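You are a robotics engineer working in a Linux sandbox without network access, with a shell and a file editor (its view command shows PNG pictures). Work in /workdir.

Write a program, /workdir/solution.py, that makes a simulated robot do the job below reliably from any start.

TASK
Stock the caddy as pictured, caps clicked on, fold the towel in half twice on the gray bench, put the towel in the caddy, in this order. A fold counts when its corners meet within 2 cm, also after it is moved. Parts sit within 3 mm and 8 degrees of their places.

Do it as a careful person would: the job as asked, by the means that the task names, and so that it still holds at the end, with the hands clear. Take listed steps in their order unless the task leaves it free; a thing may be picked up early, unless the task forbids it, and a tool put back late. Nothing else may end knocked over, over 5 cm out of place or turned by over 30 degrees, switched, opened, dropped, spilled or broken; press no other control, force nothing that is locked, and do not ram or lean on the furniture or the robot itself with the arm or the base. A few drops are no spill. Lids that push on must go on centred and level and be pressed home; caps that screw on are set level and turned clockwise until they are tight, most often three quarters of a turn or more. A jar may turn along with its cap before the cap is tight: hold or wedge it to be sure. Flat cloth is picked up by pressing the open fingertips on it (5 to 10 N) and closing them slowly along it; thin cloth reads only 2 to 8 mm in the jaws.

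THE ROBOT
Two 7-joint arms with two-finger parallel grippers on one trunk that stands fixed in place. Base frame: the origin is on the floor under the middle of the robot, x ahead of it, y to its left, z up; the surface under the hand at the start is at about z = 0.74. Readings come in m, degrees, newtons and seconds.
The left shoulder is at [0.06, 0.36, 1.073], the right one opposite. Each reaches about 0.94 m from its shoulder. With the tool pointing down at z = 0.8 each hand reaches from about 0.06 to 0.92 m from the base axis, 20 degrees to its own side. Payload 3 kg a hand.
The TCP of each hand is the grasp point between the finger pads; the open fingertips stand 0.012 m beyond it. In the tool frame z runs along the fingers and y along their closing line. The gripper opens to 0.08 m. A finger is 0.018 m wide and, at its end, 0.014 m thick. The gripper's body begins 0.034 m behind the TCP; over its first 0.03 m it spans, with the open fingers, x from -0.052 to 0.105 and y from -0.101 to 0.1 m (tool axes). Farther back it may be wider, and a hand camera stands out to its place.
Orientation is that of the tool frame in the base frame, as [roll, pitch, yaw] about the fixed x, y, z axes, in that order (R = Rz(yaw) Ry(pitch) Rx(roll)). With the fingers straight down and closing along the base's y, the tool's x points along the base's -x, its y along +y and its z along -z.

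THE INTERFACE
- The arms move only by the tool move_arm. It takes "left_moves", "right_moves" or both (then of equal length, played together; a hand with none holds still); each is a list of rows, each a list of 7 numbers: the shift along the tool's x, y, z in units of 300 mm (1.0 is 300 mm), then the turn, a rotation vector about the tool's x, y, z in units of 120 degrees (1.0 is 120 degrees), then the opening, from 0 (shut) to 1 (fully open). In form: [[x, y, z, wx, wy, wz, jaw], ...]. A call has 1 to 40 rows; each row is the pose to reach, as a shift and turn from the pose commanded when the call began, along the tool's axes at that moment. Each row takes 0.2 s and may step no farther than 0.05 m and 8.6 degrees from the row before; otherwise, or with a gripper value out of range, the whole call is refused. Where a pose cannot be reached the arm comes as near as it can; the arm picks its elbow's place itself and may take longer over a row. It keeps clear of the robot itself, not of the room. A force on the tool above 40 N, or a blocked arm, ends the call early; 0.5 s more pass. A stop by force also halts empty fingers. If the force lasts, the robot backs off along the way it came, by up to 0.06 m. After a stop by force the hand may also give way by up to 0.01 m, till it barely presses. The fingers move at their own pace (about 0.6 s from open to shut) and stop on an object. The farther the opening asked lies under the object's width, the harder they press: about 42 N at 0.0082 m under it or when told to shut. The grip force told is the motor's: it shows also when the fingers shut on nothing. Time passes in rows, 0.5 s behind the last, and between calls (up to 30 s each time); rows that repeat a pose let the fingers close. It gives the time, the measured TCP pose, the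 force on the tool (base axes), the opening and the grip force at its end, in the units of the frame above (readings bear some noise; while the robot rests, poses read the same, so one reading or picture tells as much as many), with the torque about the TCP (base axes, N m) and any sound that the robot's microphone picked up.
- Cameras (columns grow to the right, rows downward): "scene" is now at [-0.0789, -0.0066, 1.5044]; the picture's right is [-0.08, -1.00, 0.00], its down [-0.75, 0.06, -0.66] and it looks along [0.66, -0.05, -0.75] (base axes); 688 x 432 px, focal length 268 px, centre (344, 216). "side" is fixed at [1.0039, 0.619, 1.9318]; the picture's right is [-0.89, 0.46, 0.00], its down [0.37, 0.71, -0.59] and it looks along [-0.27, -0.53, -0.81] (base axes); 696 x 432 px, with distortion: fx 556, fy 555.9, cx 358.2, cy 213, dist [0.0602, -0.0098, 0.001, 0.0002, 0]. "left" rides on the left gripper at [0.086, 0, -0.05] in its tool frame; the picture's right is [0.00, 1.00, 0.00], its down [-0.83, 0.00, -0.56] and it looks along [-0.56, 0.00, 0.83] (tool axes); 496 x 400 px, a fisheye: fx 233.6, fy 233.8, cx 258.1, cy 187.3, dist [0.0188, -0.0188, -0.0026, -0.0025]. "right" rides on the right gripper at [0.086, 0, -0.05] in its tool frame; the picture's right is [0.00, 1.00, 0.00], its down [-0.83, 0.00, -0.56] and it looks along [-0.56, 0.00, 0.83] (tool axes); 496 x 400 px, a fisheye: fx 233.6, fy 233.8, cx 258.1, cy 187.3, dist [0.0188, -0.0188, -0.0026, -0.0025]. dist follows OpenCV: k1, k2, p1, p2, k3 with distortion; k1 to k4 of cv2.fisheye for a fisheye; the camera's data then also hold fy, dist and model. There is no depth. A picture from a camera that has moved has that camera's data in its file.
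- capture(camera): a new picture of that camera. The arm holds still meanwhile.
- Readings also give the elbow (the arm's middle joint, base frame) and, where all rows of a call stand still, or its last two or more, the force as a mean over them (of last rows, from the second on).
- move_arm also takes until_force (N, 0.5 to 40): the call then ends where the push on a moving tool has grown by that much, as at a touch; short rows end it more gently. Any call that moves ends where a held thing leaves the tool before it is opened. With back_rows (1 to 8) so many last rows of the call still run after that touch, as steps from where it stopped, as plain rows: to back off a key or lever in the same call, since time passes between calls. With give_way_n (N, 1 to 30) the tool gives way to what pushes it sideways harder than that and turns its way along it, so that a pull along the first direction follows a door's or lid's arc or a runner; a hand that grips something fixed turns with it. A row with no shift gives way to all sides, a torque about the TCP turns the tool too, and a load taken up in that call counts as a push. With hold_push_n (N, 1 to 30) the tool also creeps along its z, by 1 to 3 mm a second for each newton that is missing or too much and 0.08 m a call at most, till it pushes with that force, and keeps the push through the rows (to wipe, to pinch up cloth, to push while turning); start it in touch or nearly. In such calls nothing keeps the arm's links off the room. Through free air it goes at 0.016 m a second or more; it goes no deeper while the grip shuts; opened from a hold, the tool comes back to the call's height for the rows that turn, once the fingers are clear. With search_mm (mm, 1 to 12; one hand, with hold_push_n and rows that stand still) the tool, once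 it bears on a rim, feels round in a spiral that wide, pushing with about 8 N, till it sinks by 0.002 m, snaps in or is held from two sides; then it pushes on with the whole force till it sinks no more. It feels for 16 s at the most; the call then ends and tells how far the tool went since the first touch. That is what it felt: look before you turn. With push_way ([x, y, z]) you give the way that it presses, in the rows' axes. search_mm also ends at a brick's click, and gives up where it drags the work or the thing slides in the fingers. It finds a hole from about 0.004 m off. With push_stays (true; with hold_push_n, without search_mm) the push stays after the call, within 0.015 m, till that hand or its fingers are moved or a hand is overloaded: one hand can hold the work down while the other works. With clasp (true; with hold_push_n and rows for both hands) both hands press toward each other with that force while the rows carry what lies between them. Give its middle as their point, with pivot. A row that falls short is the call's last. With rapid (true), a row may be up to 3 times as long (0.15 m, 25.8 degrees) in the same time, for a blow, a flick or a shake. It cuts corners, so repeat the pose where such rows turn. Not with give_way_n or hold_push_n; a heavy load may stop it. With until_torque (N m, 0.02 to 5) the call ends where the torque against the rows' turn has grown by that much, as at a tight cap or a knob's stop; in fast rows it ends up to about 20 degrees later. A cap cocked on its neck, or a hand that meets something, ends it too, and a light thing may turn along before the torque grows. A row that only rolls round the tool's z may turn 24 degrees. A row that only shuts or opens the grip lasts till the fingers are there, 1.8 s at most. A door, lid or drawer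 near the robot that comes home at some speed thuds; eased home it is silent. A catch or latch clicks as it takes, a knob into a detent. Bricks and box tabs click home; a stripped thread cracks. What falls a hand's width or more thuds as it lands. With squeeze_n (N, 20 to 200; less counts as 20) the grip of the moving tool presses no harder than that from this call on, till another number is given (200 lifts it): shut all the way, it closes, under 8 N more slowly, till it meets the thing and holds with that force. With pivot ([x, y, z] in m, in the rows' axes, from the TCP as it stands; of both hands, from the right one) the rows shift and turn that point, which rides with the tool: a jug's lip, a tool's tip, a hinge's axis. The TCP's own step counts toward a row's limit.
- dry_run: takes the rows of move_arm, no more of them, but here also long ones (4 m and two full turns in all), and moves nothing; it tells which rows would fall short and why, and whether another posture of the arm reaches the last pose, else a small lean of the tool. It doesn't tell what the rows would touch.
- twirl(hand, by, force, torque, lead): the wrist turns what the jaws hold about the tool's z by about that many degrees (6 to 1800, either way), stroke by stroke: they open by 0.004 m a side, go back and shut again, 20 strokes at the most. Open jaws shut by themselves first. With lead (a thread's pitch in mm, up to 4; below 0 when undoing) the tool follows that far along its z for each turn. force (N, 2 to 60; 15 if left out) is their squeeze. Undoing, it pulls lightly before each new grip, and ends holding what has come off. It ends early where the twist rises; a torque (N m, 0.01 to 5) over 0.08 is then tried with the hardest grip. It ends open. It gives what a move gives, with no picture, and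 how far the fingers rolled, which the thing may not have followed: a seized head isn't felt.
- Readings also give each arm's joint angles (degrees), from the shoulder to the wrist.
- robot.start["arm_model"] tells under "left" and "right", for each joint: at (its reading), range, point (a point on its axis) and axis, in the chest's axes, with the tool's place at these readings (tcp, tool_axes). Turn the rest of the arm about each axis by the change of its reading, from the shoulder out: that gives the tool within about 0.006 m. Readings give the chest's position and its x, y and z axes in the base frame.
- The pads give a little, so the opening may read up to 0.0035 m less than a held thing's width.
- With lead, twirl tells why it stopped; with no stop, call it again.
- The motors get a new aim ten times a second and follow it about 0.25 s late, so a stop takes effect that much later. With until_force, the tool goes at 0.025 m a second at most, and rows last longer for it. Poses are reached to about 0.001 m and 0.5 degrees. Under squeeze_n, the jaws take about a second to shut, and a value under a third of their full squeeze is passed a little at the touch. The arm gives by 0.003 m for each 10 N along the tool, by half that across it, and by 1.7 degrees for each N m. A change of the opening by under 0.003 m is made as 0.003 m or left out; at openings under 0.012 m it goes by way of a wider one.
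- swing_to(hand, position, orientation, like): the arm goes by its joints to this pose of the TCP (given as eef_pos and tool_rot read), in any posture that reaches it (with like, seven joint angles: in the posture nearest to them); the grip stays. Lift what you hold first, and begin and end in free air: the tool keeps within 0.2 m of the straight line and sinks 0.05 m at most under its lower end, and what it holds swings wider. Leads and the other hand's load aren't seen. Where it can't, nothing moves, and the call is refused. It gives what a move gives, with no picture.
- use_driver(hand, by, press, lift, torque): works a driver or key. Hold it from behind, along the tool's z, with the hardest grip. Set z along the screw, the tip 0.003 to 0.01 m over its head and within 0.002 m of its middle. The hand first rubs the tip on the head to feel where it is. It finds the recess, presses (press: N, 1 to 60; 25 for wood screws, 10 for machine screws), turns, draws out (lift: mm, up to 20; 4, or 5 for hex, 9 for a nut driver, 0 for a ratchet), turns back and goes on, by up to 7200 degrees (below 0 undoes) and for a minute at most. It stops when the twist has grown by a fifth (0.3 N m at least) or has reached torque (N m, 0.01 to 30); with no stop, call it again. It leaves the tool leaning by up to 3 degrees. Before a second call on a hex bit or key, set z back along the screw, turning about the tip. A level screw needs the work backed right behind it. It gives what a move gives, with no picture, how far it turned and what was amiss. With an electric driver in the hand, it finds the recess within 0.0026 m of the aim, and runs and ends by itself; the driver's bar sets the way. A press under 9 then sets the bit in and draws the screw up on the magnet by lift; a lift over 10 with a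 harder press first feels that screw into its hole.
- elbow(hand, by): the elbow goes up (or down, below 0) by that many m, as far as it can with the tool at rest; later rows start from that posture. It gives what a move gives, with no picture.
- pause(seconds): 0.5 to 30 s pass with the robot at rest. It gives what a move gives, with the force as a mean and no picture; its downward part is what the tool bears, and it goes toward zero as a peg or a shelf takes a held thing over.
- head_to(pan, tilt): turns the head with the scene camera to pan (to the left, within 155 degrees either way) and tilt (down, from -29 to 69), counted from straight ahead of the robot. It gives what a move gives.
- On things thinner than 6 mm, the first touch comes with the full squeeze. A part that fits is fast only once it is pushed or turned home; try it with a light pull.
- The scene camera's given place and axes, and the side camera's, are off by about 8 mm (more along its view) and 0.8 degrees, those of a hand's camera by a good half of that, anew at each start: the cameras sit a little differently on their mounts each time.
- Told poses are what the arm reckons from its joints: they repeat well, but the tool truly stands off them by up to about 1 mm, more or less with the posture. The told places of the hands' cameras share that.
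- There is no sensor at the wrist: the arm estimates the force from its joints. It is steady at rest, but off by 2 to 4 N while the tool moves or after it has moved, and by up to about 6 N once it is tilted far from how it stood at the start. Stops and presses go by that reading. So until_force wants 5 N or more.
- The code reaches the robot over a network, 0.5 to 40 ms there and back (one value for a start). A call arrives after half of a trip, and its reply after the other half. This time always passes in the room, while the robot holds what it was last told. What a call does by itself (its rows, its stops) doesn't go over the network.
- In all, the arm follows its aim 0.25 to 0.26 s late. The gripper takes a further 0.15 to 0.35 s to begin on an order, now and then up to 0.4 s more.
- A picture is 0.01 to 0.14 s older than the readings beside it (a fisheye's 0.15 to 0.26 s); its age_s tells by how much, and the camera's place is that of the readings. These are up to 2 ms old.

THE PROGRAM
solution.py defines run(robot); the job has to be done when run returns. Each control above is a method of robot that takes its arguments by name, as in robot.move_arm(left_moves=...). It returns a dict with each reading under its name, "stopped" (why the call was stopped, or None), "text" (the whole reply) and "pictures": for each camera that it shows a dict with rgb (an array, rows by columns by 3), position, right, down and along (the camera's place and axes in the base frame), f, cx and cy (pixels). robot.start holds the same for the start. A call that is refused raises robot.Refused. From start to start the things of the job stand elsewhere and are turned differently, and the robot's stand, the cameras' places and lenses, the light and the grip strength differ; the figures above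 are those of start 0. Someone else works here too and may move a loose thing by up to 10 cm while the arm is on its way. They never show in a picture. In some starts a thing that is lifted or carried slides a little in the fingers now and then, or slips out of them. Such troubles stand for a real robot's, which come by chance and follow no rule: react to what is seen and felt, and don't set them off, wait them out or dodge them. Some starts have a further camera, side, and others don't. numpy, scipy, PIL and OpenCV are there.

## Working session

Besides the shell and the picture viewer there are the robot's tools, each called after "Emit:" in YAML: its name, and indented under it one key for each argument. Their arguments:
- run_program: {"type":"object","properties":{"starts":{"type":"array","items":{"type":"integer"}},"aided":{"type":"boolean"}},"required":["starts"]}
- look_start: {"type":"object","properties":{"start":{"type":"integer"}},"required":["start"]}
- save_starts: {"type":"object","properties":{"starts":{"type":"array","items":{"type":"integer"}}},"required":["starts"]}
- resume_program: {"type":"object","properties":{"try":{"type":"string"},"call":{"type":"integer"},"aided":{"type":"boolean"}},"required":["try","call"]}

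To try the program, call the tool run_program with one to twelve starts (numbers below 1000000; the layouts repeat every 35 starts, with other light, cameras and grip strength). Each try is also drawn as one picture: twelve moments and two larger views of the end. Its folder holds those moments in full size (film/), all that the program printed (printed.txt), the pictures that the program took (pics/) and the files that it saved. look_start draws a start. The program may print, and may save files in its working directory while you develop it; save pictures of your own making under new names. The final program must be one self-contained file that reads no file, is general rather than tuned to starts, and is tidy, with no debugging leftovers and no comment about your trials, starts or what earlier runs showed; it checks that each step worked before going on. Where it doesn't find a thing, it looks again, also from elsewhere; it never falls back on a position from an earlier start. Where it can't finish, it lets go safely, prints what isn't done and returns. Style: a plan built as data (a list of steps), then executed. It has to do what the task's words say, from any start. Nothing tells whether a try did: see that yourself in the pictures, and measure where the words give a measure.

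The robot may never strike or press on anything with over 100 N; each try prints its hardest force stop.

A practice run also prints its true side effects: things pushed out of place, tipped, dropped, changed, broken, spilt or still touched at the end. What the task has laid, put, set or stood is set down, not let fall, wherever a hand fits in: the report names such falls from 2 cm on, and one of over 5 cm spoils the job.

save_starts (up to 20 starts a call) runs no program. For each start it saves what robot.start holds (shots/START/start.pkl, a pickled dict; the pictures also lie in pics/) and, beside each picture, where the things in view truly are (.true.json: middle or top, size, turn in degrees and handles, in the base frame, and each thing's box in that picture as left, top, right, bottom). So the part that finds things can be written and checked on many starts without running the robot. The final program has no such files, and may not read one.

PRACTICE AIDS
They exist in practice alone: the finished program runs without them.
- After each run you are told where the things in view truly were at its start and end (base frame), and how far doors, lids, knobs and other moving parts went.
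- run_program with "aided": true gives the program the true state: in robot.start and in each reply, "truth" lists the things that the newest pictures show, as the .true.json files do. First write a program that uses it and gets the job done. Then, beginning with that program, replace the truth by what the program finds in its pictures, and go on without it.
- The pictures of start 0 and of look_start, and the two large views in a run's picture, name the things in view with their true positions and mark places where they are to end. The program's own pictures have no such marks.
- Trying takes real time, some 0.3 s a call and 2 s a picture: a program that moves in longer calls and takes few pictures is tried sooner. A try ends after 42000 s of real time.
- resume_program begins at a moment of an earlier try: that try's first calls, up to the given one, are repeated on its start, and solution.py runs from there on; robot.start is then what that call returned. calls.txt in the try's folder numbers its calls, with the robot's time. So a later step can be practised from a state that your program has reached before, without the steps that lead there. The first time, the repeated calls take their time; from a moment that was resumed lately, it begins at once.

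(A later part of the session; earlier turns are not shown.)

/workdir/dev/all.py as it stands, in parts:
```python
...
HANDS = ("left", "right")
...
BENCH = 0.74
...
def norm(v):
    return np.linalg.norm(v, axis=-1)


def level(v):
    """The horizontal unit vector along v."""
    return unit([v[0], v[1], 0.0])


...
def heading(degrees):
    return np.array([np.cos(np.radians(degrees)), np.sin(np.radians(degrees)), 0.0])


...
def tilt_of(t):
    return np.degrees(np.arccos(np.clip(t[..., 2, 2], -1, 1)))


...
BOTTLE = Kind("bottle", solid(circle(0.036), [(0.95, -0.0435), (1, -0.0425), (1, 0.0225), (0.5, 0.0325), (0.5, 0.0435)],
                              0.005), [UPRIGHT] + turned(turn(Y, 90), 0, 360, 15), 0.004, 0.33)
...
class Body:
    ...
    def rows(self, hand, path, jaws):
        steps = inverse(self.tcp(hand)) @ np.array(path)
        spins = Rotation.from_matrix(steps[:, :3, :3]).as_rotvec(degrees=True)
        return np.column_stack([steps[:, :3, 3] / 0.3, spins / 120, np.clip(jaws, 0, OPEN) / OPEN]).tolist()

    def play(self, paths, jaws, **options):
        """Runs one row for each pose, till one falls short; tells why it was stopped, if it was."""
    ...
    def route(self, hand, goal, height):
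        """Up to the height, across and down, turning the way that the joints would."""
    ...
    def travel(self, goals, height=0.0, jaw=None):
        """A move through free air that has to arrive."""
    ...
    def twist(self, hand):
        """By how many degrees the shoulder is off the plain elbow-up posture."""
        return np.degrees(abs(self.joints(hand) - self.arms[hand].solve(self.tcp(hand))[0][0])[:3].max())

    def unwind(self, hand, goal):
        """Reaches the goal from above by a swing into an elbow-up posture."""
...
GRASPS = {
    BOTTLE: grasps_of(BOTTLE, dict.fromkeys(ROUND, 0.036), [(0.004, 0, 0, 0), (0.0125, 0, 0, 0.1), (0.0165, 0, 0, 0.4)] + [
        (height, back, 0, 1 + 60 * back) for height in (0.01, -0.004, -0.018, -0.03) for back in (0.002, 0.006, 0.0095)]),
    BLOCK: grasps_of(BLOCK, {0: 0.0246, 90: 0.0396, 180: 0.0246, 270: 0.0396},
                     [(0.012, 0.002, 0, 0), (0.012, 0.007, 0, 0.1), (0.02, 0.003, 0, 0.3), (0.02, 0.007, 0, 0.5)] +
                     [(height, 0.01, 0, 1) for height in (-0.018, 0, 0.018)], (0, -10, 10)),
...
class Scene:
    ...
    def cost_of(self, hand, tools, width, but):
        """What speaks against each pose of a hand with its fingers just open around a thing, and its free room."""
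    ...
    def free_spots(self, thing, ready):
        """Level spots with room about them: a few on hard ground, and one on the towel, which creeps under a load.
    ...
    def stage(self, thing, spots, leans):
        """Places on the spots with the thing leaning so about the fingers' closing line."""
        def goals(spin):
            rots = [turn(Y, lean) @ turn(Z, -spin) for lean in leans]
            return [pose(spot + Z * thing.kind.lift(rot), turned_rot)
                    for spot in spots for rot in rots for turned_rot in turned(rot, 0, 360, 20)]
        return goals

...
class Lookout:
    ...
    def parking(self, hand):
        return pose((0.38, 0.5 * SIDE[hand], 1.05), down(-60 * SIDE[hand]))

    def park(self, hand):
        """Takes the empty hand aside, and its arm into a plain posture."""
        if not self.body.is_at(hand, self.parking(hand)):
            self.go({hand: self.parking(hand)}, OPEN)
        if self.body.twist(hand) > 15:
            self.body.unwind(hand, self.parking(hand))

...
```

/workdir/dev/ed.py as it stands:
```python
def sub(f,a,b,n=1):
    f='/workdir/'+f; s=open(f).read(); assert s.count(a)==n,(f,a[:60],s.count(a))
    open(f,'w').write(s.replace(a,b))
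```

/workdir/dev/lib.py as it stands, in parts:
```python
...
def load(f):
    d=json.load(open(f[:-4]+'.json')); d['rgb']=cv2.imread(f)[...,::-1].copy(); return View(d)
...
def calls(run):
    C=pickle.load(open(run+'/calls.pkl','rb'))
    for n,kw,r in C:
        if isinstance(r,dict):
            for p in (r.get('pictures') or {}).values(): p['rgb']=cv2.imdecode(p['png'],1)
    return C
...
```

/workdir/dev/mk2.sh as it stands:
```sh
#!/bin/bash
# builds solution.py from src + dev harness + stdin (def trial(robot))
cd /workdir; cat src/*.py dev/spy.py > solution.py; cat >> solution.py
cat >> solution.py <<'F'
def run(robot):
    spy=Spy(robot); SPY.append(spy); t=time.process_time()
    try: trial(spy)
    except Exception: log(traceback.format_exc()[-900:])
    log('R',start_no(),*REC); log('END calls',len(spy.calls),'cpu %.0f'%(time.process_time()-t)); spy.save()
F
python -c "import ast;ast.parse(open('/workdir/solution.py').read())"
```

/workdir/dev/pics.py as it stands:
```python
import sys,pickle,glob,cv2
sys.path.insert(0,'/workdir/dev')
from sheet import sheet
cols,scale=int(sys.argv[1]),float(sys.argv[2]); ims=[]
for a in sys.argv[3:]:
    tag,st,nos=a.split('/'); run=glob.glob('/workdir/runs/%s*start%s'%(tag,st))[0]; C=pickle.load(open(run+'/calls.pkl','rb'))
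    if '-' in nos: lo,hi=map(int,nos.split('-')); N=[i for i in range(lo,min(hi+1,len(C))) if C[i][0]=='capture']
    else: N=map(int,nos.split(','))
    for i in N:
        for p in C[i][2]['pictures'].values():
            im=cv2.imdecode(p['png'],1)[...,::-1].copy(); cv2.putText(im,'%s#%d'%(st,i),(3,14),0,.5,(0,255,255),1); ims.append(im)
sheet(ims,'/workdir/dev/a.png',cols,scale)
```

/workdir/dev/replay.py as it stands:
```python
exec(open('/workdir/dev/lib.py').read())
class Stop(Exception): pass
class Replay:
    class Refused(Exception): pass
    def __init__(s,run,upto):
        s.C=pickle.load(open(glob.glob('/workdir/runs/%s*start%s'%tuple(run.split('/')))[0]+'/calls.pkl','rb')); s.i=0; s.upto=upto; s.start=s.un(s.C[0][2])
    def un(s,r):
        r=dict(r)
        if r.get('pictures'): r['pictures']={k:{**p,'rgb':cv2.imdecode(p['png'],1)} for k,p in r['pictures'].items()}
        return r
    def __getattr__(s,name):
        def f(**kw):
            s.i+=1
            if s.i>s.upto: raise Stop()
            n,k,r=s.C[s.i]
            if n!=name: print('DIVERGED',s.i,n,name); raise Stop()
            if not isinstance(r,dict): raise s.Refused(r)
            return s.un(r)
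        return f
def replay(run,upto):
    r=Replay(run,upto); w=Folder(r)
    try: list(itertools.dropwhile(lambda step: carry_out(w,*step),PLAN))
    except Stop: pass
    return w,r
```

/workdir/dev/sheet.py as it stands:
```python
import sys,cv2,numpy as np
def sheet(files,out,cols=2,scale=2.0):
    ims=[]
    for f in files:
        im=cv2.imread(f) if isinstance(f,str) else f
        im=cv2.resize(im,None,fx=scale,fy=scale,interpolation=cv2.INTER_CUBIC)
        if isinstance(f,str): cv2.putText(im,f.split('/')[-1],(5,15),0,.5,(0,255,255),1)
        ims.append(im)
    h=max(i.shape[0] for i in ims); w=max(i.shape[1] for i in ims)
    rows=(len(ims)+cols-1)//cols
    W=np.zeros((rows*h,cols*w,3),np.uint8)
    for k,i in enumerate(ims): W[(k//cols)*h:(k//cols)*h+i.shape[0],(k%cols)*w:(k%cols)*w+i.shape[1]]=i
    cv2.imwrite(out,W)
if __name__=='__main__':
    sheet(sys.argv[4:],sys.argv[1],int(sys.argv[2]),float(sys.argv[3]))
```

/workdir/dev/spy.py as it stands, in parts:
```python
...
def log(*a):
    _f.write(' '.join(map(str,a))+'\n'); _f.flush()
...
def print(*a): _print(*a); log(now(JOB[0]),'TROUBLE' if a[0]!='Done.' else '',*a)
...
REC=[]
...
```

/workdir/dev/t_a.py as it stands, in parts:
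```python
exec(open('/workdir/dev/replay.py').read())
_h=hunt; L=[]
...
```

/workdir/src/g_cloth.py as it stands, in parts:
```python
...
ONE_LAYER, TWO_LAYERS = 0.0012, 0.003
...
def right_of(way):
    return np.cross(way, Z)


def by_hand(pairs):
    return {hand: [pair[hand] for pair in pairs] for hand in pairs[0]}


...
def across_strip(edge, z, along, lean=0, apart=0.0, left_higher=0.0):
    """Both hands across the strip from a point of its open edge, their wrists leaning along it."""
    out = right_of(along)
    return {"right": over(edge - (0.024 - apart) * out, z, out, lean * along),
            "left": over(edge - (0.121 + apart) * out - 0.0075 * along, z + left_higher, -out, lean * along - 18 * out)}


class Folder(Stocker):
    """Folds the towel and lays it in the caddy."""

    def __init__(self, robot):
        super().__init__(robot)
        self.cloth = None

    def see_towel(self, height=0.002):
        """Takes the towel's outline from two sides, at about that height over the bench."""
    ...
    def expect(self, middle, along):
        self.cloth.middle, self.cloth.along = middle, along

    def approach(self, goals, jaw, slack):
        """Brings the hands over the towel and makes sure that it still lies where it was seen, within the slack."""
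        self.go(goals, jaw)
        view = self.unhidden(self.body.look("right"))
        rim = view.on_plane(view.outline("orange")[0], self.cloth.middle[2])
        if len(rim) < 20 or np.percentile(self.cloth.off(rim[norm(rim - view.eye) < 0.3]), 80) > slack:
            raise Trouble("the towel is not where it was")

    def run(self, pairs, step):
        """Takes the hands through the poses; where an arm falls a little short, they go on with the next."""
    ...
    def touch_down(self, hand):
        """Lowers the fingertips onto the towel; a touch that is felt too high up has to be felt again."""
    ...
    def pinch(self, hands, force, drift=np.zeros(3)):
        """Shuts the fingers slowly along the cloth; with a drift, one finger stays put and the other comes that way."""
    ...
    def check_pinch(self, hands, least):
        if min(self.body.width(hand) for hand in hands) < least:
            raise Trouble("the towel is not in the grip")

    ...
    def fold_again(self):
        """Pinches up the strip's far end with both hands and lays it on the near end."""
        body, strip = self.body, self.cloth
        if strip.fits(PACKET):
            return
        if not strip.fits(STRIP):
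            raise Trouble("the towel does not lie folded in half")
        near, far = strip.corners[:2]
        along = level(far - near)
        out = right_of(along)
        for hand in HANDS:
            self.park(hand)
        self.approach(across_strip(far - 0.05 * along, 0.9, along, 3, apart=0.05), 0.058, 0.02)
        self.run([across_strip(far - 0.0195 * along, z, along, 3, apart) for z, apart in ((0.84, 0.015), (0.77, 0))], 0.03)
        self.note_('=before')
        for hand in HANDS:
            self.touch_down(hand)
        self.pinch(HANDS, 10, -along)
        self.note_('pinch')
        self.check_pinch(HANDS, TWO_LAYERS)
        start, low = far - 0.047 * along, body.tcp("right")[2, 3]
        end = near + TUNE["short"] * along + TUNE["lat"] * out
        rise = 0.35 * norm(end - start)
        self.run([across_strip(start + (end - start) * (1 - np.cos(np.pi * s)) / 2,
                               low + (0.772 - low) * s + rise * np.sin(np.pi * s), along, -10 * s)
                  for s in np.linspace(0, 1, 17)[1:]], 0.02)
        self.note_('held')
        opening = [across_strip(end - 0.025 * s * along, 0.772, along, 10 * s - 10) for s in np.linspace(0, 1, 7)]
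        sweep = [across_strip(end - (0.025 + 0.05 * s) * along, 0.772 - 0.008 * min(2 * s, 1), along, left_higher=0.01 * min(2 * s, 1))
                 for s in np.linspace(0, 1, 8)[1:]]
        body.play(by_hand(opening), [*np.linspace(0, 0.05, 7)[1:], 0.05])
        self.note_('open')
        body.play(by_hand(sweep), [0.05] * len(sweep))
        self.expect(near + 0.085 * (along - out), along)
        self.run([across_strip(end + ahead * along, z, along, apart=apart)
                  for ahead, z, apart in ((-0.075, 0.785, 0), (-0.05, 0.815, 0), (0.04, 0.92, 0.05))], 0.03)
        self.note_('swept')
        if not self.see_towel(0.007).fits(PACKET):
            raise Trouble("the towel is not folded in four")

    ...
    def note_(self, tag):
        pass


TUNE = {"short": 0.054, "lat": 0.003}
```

View /workdir/dev/a.png

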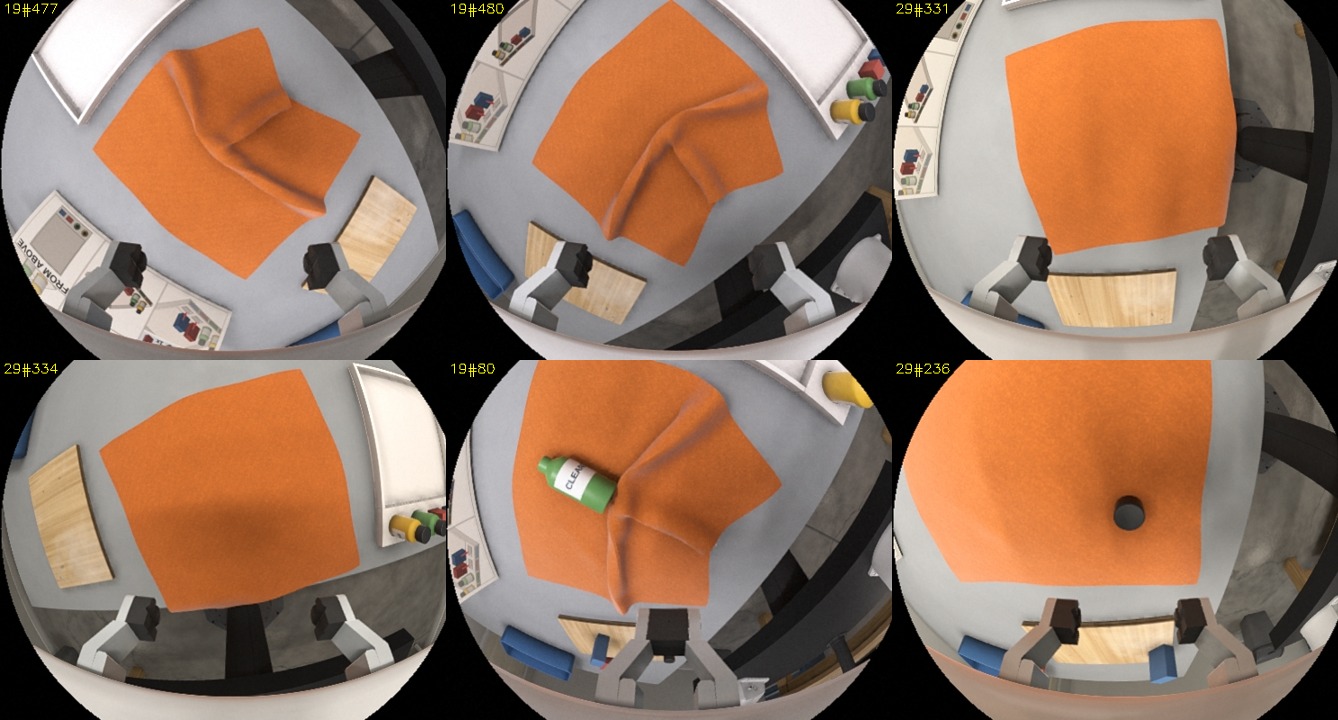

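```bash
cd /workdir && cat > /tmp/t5.py <<'E'
import pickle,glob,numpy as np,os
n=0
for f in sorted(glob.glob('/workdir/runs/*/calls.pkl')):
    try: C=pickle.load(open(f,'rb'))
    except Exception: continue
    n+=1; last=None; pos=None; moved=0; since=[]
    for i,c in enumerate(C):
        r=c[2] if len(c)>2 else None
        if not isinstance(r,dict): continue
        if 'right_eef_pos' in r:
            p=np.array([r['left_eef_pos'],r['right_eef_pos']])
            if pos is not None and (p[:,2].min()<.8 or pos[:,2].min()<.8): moved+=np.linalg.norm((p-pos)[:,:2],axis=1).max()
            pos=p
        for t in r.get('truth') or []:
            if t['name']=='towel' and 'own_corners' in t:
                c4=np.array(t['own_corners'])
                if last is not None and np.linalg.norm((c4-last)[:,:2].mean(0))>.035+moved: print(f[14:-10],i,'t',r.get('time'),(c4-last).mean(0).round(3),'moved %.3f'%moved,{k:v for k,v in c[1].items() if 'moves' not in k})
                last=c4; moved=0
print(n)
E
python /tmp/t5.py; for s in 1 8 22; do grep -h "fall short\|out of reach\|limit" runs/055_start$s/log.txt | cut -c1-230; done
```

```text
044_start4 420 t 779.0 [-0.017  0.032  0.   ] moved 0.001 {'until_force': 5}
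044_start4 421 t 780.1 [-0.024  0.034 -0.004] moved 0.001 {}
045_start4 20 t 786.6 [-0.022  0.037  0.   ] moved 0.000 {'seconds': 0.5}
045_start4 23 t 787.4 [-0.028  0.041 -0.012] moved 0.000 {}
045_start4 24 t 788.4 [-0.033  0.084  0.011] moved 0.000 {'seconds': 0.5}
049_start21 45 t 81.4 [-0.015 -0.123 -0.004] moved 0.000 {}
049_start21 81 t 174.8 [0.225 0.138 0.   ] moved 0.174 {'hold_push_n': 5.5}
049_start21 104 t 231.2 [-0.054 -0.041 -0.005] moved 0.017 {'hold_push_n': 5.5}
049_start22 45 t 83.7 [ 0.019 -0.099 -0.001] moved 0.000 {}
049_start3 45 t 85.8 [ 0.042 -0.059 -0.002] moved 0.000 {}
049_start3 81 t 175.6 [0.159 0.15  0.   ] moved 0.155 {'hold_push_n': 5.5}
049_start3 104 t 231.5 [-0.051 -0.033 -0.013] moved 0.013 {'hold_push_n': 5.5}
051_start1 264 t 468.1 [ 0.021 -0.05  -0.005] moved 0.000 {}
051_start18 321 t 604.4 [ 0.04  -0.076 -0.003] moved 0.000 {}
051_start19 275 t 480.8 [ 0.018 -0.066 -0.003] moved 0.000 {}
051_start29 352 t 615.7 [ 0.003 -0.062 -0.003] moved 0.000 {}
051_start30 258 t 461.0 [ 0.021 -0.035 -0.003] moved 0.000 {}
051_start32 272 t 484.5 [-0.013 -0.047 -0.012] moved 0.000 {}
051_start8 316 t 564.1 [ 0.022 -0.047 -0.001] moved 0.000 {}
051_start9 336 t 589.0 [ 0.019 -0.05  -0.002] moved 0.000 {}
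054_start1 282 t 507.2 [ 0.021 -0.11  -0.003] moved 0.000 {}
054_start1 342 t 633.7 [ 0.172  0.142 -0.   ] moved 0.142 {'hold_push_n': 5.5}
054_start1 368 t 693.4 [-0.061 -0.043 -0.021] moved 0.024 {'hold_push_n': 5.5}
054_start19 244 t 424.5 [ 0.011 -0.086 -0.003] moved 0.000 {}
054_start19 294 t 548.1 [0.202 0.114 0.   ] moved 0.169 {'hold_push_n': 5.5}
054_start21 363 t 604.3 [-0.008 -0.13  -0.004] moved 0.000 {}
054_start21 413 t 733.2 [0.214 0.147 0.   ] moved 0.160 {'hold_push_n': 5.5}
054_start29 307 t 518.4 [ 0.009 -0.084 -0.003] moved 0.000 {}
054_start29 355 t 633.0 [0.209 0.16  0.   ] moved 0.181 {'hold_push_n': 5.5}
054_start30 259 t 469.0 [ 0.025 -0.089 -0.003] moved 0.000 {}
054_start30 309 t 587.9 [ 0.224  0.143 -0.   ] moved 0.168 {'hold_push_n': 5.5}
054_start7 285 t 471.4 [ 0.034 -0.076 -0.002] moved 0.000 {}
054_start7 333 t 588.9 [0.194 0.101 0.   ] moved 0.161 {'hold_push_n': 5.5}
054_start7 360 t 647.3 [-0.055 -0.029 -0.006] moved 0.013 {'hold_push_n': 5.5}
054_start8 305 t 542.8 [ 0.012 -0.067 -0.003] moved 0.000 {}
054_start8 391 t 725.7 [-0.055 -0.043 -0.022] moved 0.024 {'hold_push_n': 5.5}
055_start1 307 t 536.0 [ 0.022 -0.097 -0.003] moved 0.000 {}
055_start1 366 t 675.7 [0.207 0.132 0.   ] moved 0.155 {'hold_push_n': 5.5}
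055_start1 392 t 735.0 [-0.07  -0.038 -0.022] moved 0.024 {'hold_push_n': 5.5}
055_start18 395 t 689.8 [ 0.028 -0.057 -0.002] moved 0.000 {}
055_start18 447 t 823.0 [0.224 0.074 0.   ] moved 0.169 {'hold_push_n': 5.5}
055_start18 473 t 880.4 [-0.06  -0.032 -0.016] moved 0.015 {'hold_push_n': 5.5}
055_start21 269 t 456.8 [-0.006 -0.126 -0.005] moved 0.000 {}
055_start21 305 t 543.5 [-0.037  0.012  0.   ] moved 0.000 {}
055_start21 320 t 584.1 [0.273 0.143 0.   ] moved 0.157 {'hold_push_n': 5.5}
055_start21 347 t 641.4 [-0.073 -0.038 -0.022] moved 0.024 {'hold_push_n': 5.5}
055_start22 313 t 525.0 [ 0.042 -0.096 -0.002] moved 0.000 {}
055_start29 239 t 385.0 [-0.049  0.014 -0.002] moved 0.001 {'squeeze_n': 200}
055_start30 255 t 457.4 [ 0.02  -0.088 -0.004] moved 0.000 {}
055_start30 307 t 584.9 [0.174 0.133 0.   ] moved 0.151 {'hold_push_n': 5.5}
055_start30 333 t 641.9 [-0.055 -0.042 -0.022] moved 0.022 {'hold_push_n': 5.5}
055_start32 330 t 585.6 [ 0.063 -0.026 -0.002] moved 0.000 {}
055_start32 406 t 768.7 [-0.052 -0.033 -0.012] moved 0.012 {'hold_push_n': 5.5}
055_start8 347 t 614.6 [ 0.008 -0.067 -0.003] moved 0.000 {}
055_start8 401 t 753.5 [0.198 0.08  0.   ] moved 0.175 {'hold_push_n': 5.5}
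055_start8 428 t 810.0 [-0.054 -0.026 -0.012] moved 0.014 {'hold_push_n': 5.5}
95
  #332 t598 move_arm right hand out of reach, approached as far as the arm can: row 3 (row 3: joint 4 at its end (1 is at the shoulder); short by 0.006 m and 0.0 degrees)
  #333 t600 move_arm left hand out of reach, approached as far as the arm can: row 1 (row 1: the arm would meet the other arm; short by 0.014 m and 0.0 degrees)
#333 t600 TROUBLE fold it in half again: the hands fall short
  #334 t601 move_arm left hand out of reach, approached as far as the arm can: row 1 (row 1: the arm would meet the other arm; short by 0.02 m and 0.0 degrees)
  #336 t604 move_arm left hand out of reach, approached as far as the arm can: row 4 (row 4: the arm would meet the other arm; short by 0.017 m and 0.0 degrees)
  #370 t669 move_arm right hand out of reach, approached as far as the arm can: row 3 (row 3: joint 4 at its end (1 is at the shoulder); short by 0.022 m and 0.0 degrees)
#370 t669 TROUBLE fold it in half again: the hands fall short
  #372 t671 move_arm right hand out of reach, approached as far as the arm can: row 1 (row 1: joint 4 at its end (1 is at the shoulder); short by 0.022 m and 0.0 degrees)
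  #374 t672 move_arm right hand out of reach, approached as far as the arm can: row 1 (row 1: joint 4 at its end (1 is at the shoulder); short by 0.022 m and 0.0 degrees)
  #414 t773 move_arm stopped in row 4 (right hand): the force on the tool passed its limit at 40 N (the readings are from after the stop)
  #334 t571 move_arm left hand out of reach, approached as far as the arm can: row 19 (row 19: the arm would meet the other arm; short by 0.014 m and 0.0 degrees)
  #335 t572 move_arm left hand out of reach, approached as far as the arm can: row 1 (row 1: the arm would meet the other arm; short by 0.01 m and 0.0 degrees)
#335 t572 TROUBLE fold it in half again: the hands fall short
  #338 t578 move_arm left hand out of reach, approached as far as the arm can: row 3 (row 3: the arm would meet the other arm; short by 0.017 m and 0.0 degrees)
  #371 t645 move_arm right hand out of reach, approached as far as the arm can: row 1 (row 1: joint 4 at its end (1 is at the shoulder); short by 0.029 m and 0.0 degrees)
  #372 t645 move_arm right hand out of reach, approached as far as the arm can: row 1 (row 1: joint 4 at its end (1 is at the shoulder); short by 0.022 m and 0.0 degrees)
```

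```bash
cd /workdir && python - <<'E'
exec(open('/workdir/dev/ed.py').read())
G='src/g_cloth.py'
sub(G,'''class Folder(Stocker):''','''def second_fold(near, far):
    """The hands' poses, stage by stage, for laying the strip's open far corner on the near one."""
    along = level(far - near)
    start, end = far - 0.047 * along, near + 0.054 * along + 0.004 * right_of(along)
    return {
        "hover": [across_strip(far - 0.05 * along, 0.9, along, 3, apart=0.05)],
        "descend": [across_strip(far - 0.0195 * along, z, along, 3, apart) for z, apart in ((0.84, 0.015), (0.77, 0))],
        "carry": [across_strip(start + (end - start) * (1 - np.cos(np.pi * s)) / 2,
                               0.755 + 0.017 * s + 0.35 * norm(end - start) * np.sin(np.pi * s), along, -10 * s)
                  for s in np.linspace(0, 1, 17)[1:]],
        "open": [across_strip(end - 0.025 * s * along, 0.772, along, 10 * s - 10) for s in np.linspace(0, 1, 7)],
        "sweep": [across_strip(end - (0.025 + 0.05 * s) * along, 0.772 - 0.008 * min(2 * s, 1), along,
                               left_higher=0.01 * min(2 * s, 1)) for s in np.linspace(0, 1, 8)[1:]],
        "leave": [across_strip(end + ahead * along, z, along, apart=apart)
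                  for ahead, z, apart in ((-0.075, 0.78, 0), (-0.04, 0.8, 0), (0.07, 0.9, 0.05))]}


class Folder(Stocker):''')
s=open('/workdir/'+G).read()
a=s.index("        near, far = strip.corners[:2]"); b=s.index("        self.note_('swept')")
s=s[:a]+'''        near, far = strip.corners[:2]
        along, stages = level(far - near), second_fold(near, far)
        for hand in HANDS:
            self.park(hand)
        self.approach(stages["hover"][0], 0.058, 0.02)
        self.run(stages["descend"], 0.03)
        self.note_('=before')
        for hand in HANDS:
            self.touch_down(hand)
        self.pinch(HANDS, 10, -along)
        self.note_('pinch')
        self.check_pinch(HANDS, TWO_LAYERS)
        self.run(stages["carry"], 0.02)
        self.expect(near + 0.085 * (along - right_of(along)), along)
        self.note_('held')
        body.play(by_hand(stages["open"]), [*np.linspace(0, 0.05, 7)[1:], 0.05])
        self.note_('open')
        body.play(by_hand(stages["sweep"]), [0.05] * len(stages["sweep"]))
        self.run(stages["leave"], 0.03)
'''+s[b:]
s=s.replace('''

TUNE = {"short": 0.054, "lat": 0.003}
''','')
open('/workdir/'+G,'w').write(s)
E
tail -5 src/g_cloth.py; dev/mk2.sh <<'E'
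import re
def trial(r):
    w=Folder(r); b=w.body
    b.travel({h:w.parking(h) for h in HANDS},1.0)
    for h in HANDS:
        if b.twist(h)>15: b.unwind(h,w.parking(h))
    for ang in (0,10,20,30):
        al=heading(ang); out=right_of(al); log('angle',ang)
        for x in (.44,.46,.48,.50,.52):
            row=[]
            for y in np.arange(-.27,-.02,.03):
                m=np.array([x,y,BENCH]); S=second_fold(m+.083*out-.173*al,m+.083*out+.173*al)
                path=S['hover']+S['descend'][-1:]+S['carry'][3::2]+S['sweep'][-1:]+S['leave']
                paths={h:b.route(h,p[0],.95)[1:]+p[1:] for h,p in by_hand(path).items()}
                t=r.dry_run(**{h+'_moves':b.rows(h,p,[.06]*len(p)) for h,p in paths.items()})['text']
                del r.calls[-1]
                if 'fall short' not in t: row.append('.'.ljust(7)); continue
                if not REC: REC.append(t[:900])
                k=re.findall(r'row (\d+): (the arm would meet the other|joint \d|[a-z ]{8,30})',t)
                row.append((k[0][0]+{'the arm would meet the other':'A'}.get(k[0][1],k[0][1].replace('joint ','j')[-4:]) if k else '?').ljust(7))
            log('%.2f'%x,*row)
E
```

```text
        else:
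            self.see_towel(0.005)

    def note_(self, tag):
        pass
```

Emit:
run_program:
  starts: [22]
  aided: true

```text
start 22: the program ran to its end; ended at 18 s after 183 calls; force stops 0; side effects: none; picture: runs/056_start22/film.png
truly, at the start (base frame, m): polish bottle middle [0.315, 0.101, 0.795], turned 27.0 degrees; cleaner bottle middle [0.509, 0.025, 0.795], turned -60.0 degrees; red buffing block middle [0.319, -0.018, 0.782], turned -61.0 degrees; blue buffing block middle [0.407, -0.075, 0.753], turned 34.0 degrees; black bottle cap middle [0.431, -0.032, 0.748], turned -163.0 degrees; black bottle cap middle [0.453, 0.016, 0.76], turned -100.0 degrees; towel middle [0.467, -0.27, 0.741], its own corners [[0.295, -0.09, 0.741], [0.292, -0.433, 0.741], [0.633, -0.443, 0.741], [0.634, -0.099, 0.741]], 100% lying open; gray bench top [0.647, -0.27, 0.74], turned 90.0 degrees; caddy top [0.481, -0.6, 0.746], turned -90.0 degrees; caddy middle [0.452, -0.6, 0.752], turned -90.0 degrees; care kit leaflet middle [0.841, -0.276, 0.873], turned -82.0 degrees; care goods board middle [0.393, 0.058, 0.746], turned -84.0 degrees; towel tub middle [0.669, 0.213, 0.77], turned -99.0 degrees
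truly, at the end (base frame, m): polish bottle middle [0.315, 0.101, 0.795], turned 27.0 degrees; cleaner bottle middle [0.509, 0.025, 0.795], turned -60.0 degrees; red buffing block middle [0.319, -0.018, 0.782], turned -61.0 degrees; blue buffing block middle [0.407, -0.075, 0.753], turned 34.0 degrees; black bottle cap middle [0.431, -0.032, 0.748], turned -163.0 degrees; black bottle cap middle [0.453, 0.016, 0.76], turned -100.0 degrees; towel middle [0.467, -0.27, 0.741], its own corners [[0.295, -0.09, 0.741], [0.292, -0.433, 0.741], [0.633, -0.443, 0.741], [0.634, -0.099, 0.741]], 100% lying open; gray bench top [0.647, -0.27, 0.74], turned 90.0 degrees; caddy top [0.481, -0.6, 0.746], turned -90.0 degrees; caddy middle [0.452, -0.6, 0.752], turned -90.0 degrees
```

```bash
cd /workdir && cat runs/056*/log.txt
```

```text
angle 0
0.44 11obot  13obot  15j4    15obot  15obot  15obot  .       .       .      
0.46 16j5    15j4    15j4    16j5    16j5    .       .       .       .      
0.48 16j5    16j5    16j5    .       .       .       .       .       .      
0.50 16j5    .       .       .       .       .       .       .       .      
0.52 5ched   5A      .       .       .       .       .       .       .      
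angle 10
0.44 11j4    10A     13obot  15j4    16j5    16j5    .       .       .      
0.46 9A      11A     16j5    16j5    16j5    .       .       .       .      
0.48 15obot  15obot  15obot  .       .       .       .       .       .      
0.50 9A      13A     .       .       .       .       .       .       .      
0.52 9A      .       .       .       .       .       .       .       .      
angle 20
0.44 13obot  11A     9A      10A     16j5    15obot  .       .       .      
0.46 15obot  13obot  15obot  16j5    .       .       .       .       .      
0.48 16A     9A      10A     12A     .       .       .       .       .      
0.50 .       7A      8A      13A     .       .       .       .       .      
0.52 .       7A      8A      .       .       .       .       .       .      
angle 30
0.44 13obot  11A     8A      15obot  16j5    10A     .       .       .      
0.46 15obot  15A     16A     16A     9A      10A     .       .       .      
0.48 5A      5A      6A      7A      8A      10A     .       .       .      
0.50 5A      5A      .       7A      8A      10A     .       .       .      
0.52 5A      5A      .       6A      8A      10A     .       .       .      
R 22 right hand would fall short: row 11, 12, 13, 14, 16 (row 11: the arm would meet the robot's body; short by 0.029 m and 1.0 degrees; another posture of the arm reaches the last pose)
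END calls 4 cpu 5
```

```bash
cd /workdir && cat > /tmp/t6.py <<'E'
exec(open('/workdir/dev/replay.py').read())
w,r=replay('055/33',74); S=w.scene
pickle.dump([(t.name,t.place) for t in S.goods+[S.towel,S.board,S.tub,S.caddy,S.leaflet]]+[('middle',S.middle)],open('/tmp/s33.pkl','wb'))
th=S.goods[0]; print(th.place.round(3)); print('leaflet',S.leaflet.place)
print(S.free_spots(th,True),S.free_spots(th,False))
grasps,reaches,widths,spins,pitch,extra=GRASPS[BOTTLE]
for hand in HANDS:
    tools=th.place@reaches; each=np.flatnonzero((tilt_of(tools)>120)&(abs(tools[:,2,1])<.3)&(extra<1))
    cost,gap=S.cost_of(hand,tools[each],.036,[th]); print(hand,'pick pitches',sorted(set(pitch[each][np.isfinite(cost)].tolist())))
    for spots in S.free_spots(th,True):
        if not len(spots): continue
        ok=[]
        for k in each[(extra[each]==0)&(spins[each]==spins[each][0])]:
            o=np.array(S.stage(th,spots,[0])(spins[k])); c=S.cost_of(hand,o@grasps[k],.036,[th])[0]
            if np.isfinite(c).any(): ok.append(int(pitch[k]))
        print('  place pitches',ok)
E
python /tmp/t6.py; python dev/pics.py 3 0.9 055/33/0-8 055/33/68-74
```

```text
[[-0.     0.649  0.761  0.599]
 [ 0.     0.761 -0.649  0.16 ]
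 [-1.    -0.    -0.     0.758]
 [ 0.     0.     0.     1.   ]]
leaflet [[ 0.345  -0.2059 -0.9158  0.7496]
 [ 0.0608  0.9785 -0.1971 -0.0602]
 [ 0.9366  0.0123  0.3501  0.8732]
 [ 0.      0.      0.      1.    ]]
([array([0.6 , 0.16, 0.74])], [array([ 0.48  , -0.14  ,  0.7406])]) ([array([0.6 , 0.16, 0.74])], [array([ 0.48  , -0.14  ,  0.7406])])
left pick pitches []
  place pitches []
  place pitches []
right pick pitches [-105, -100, -95, -90, 110]
  place pitches []
  place pitches []
```

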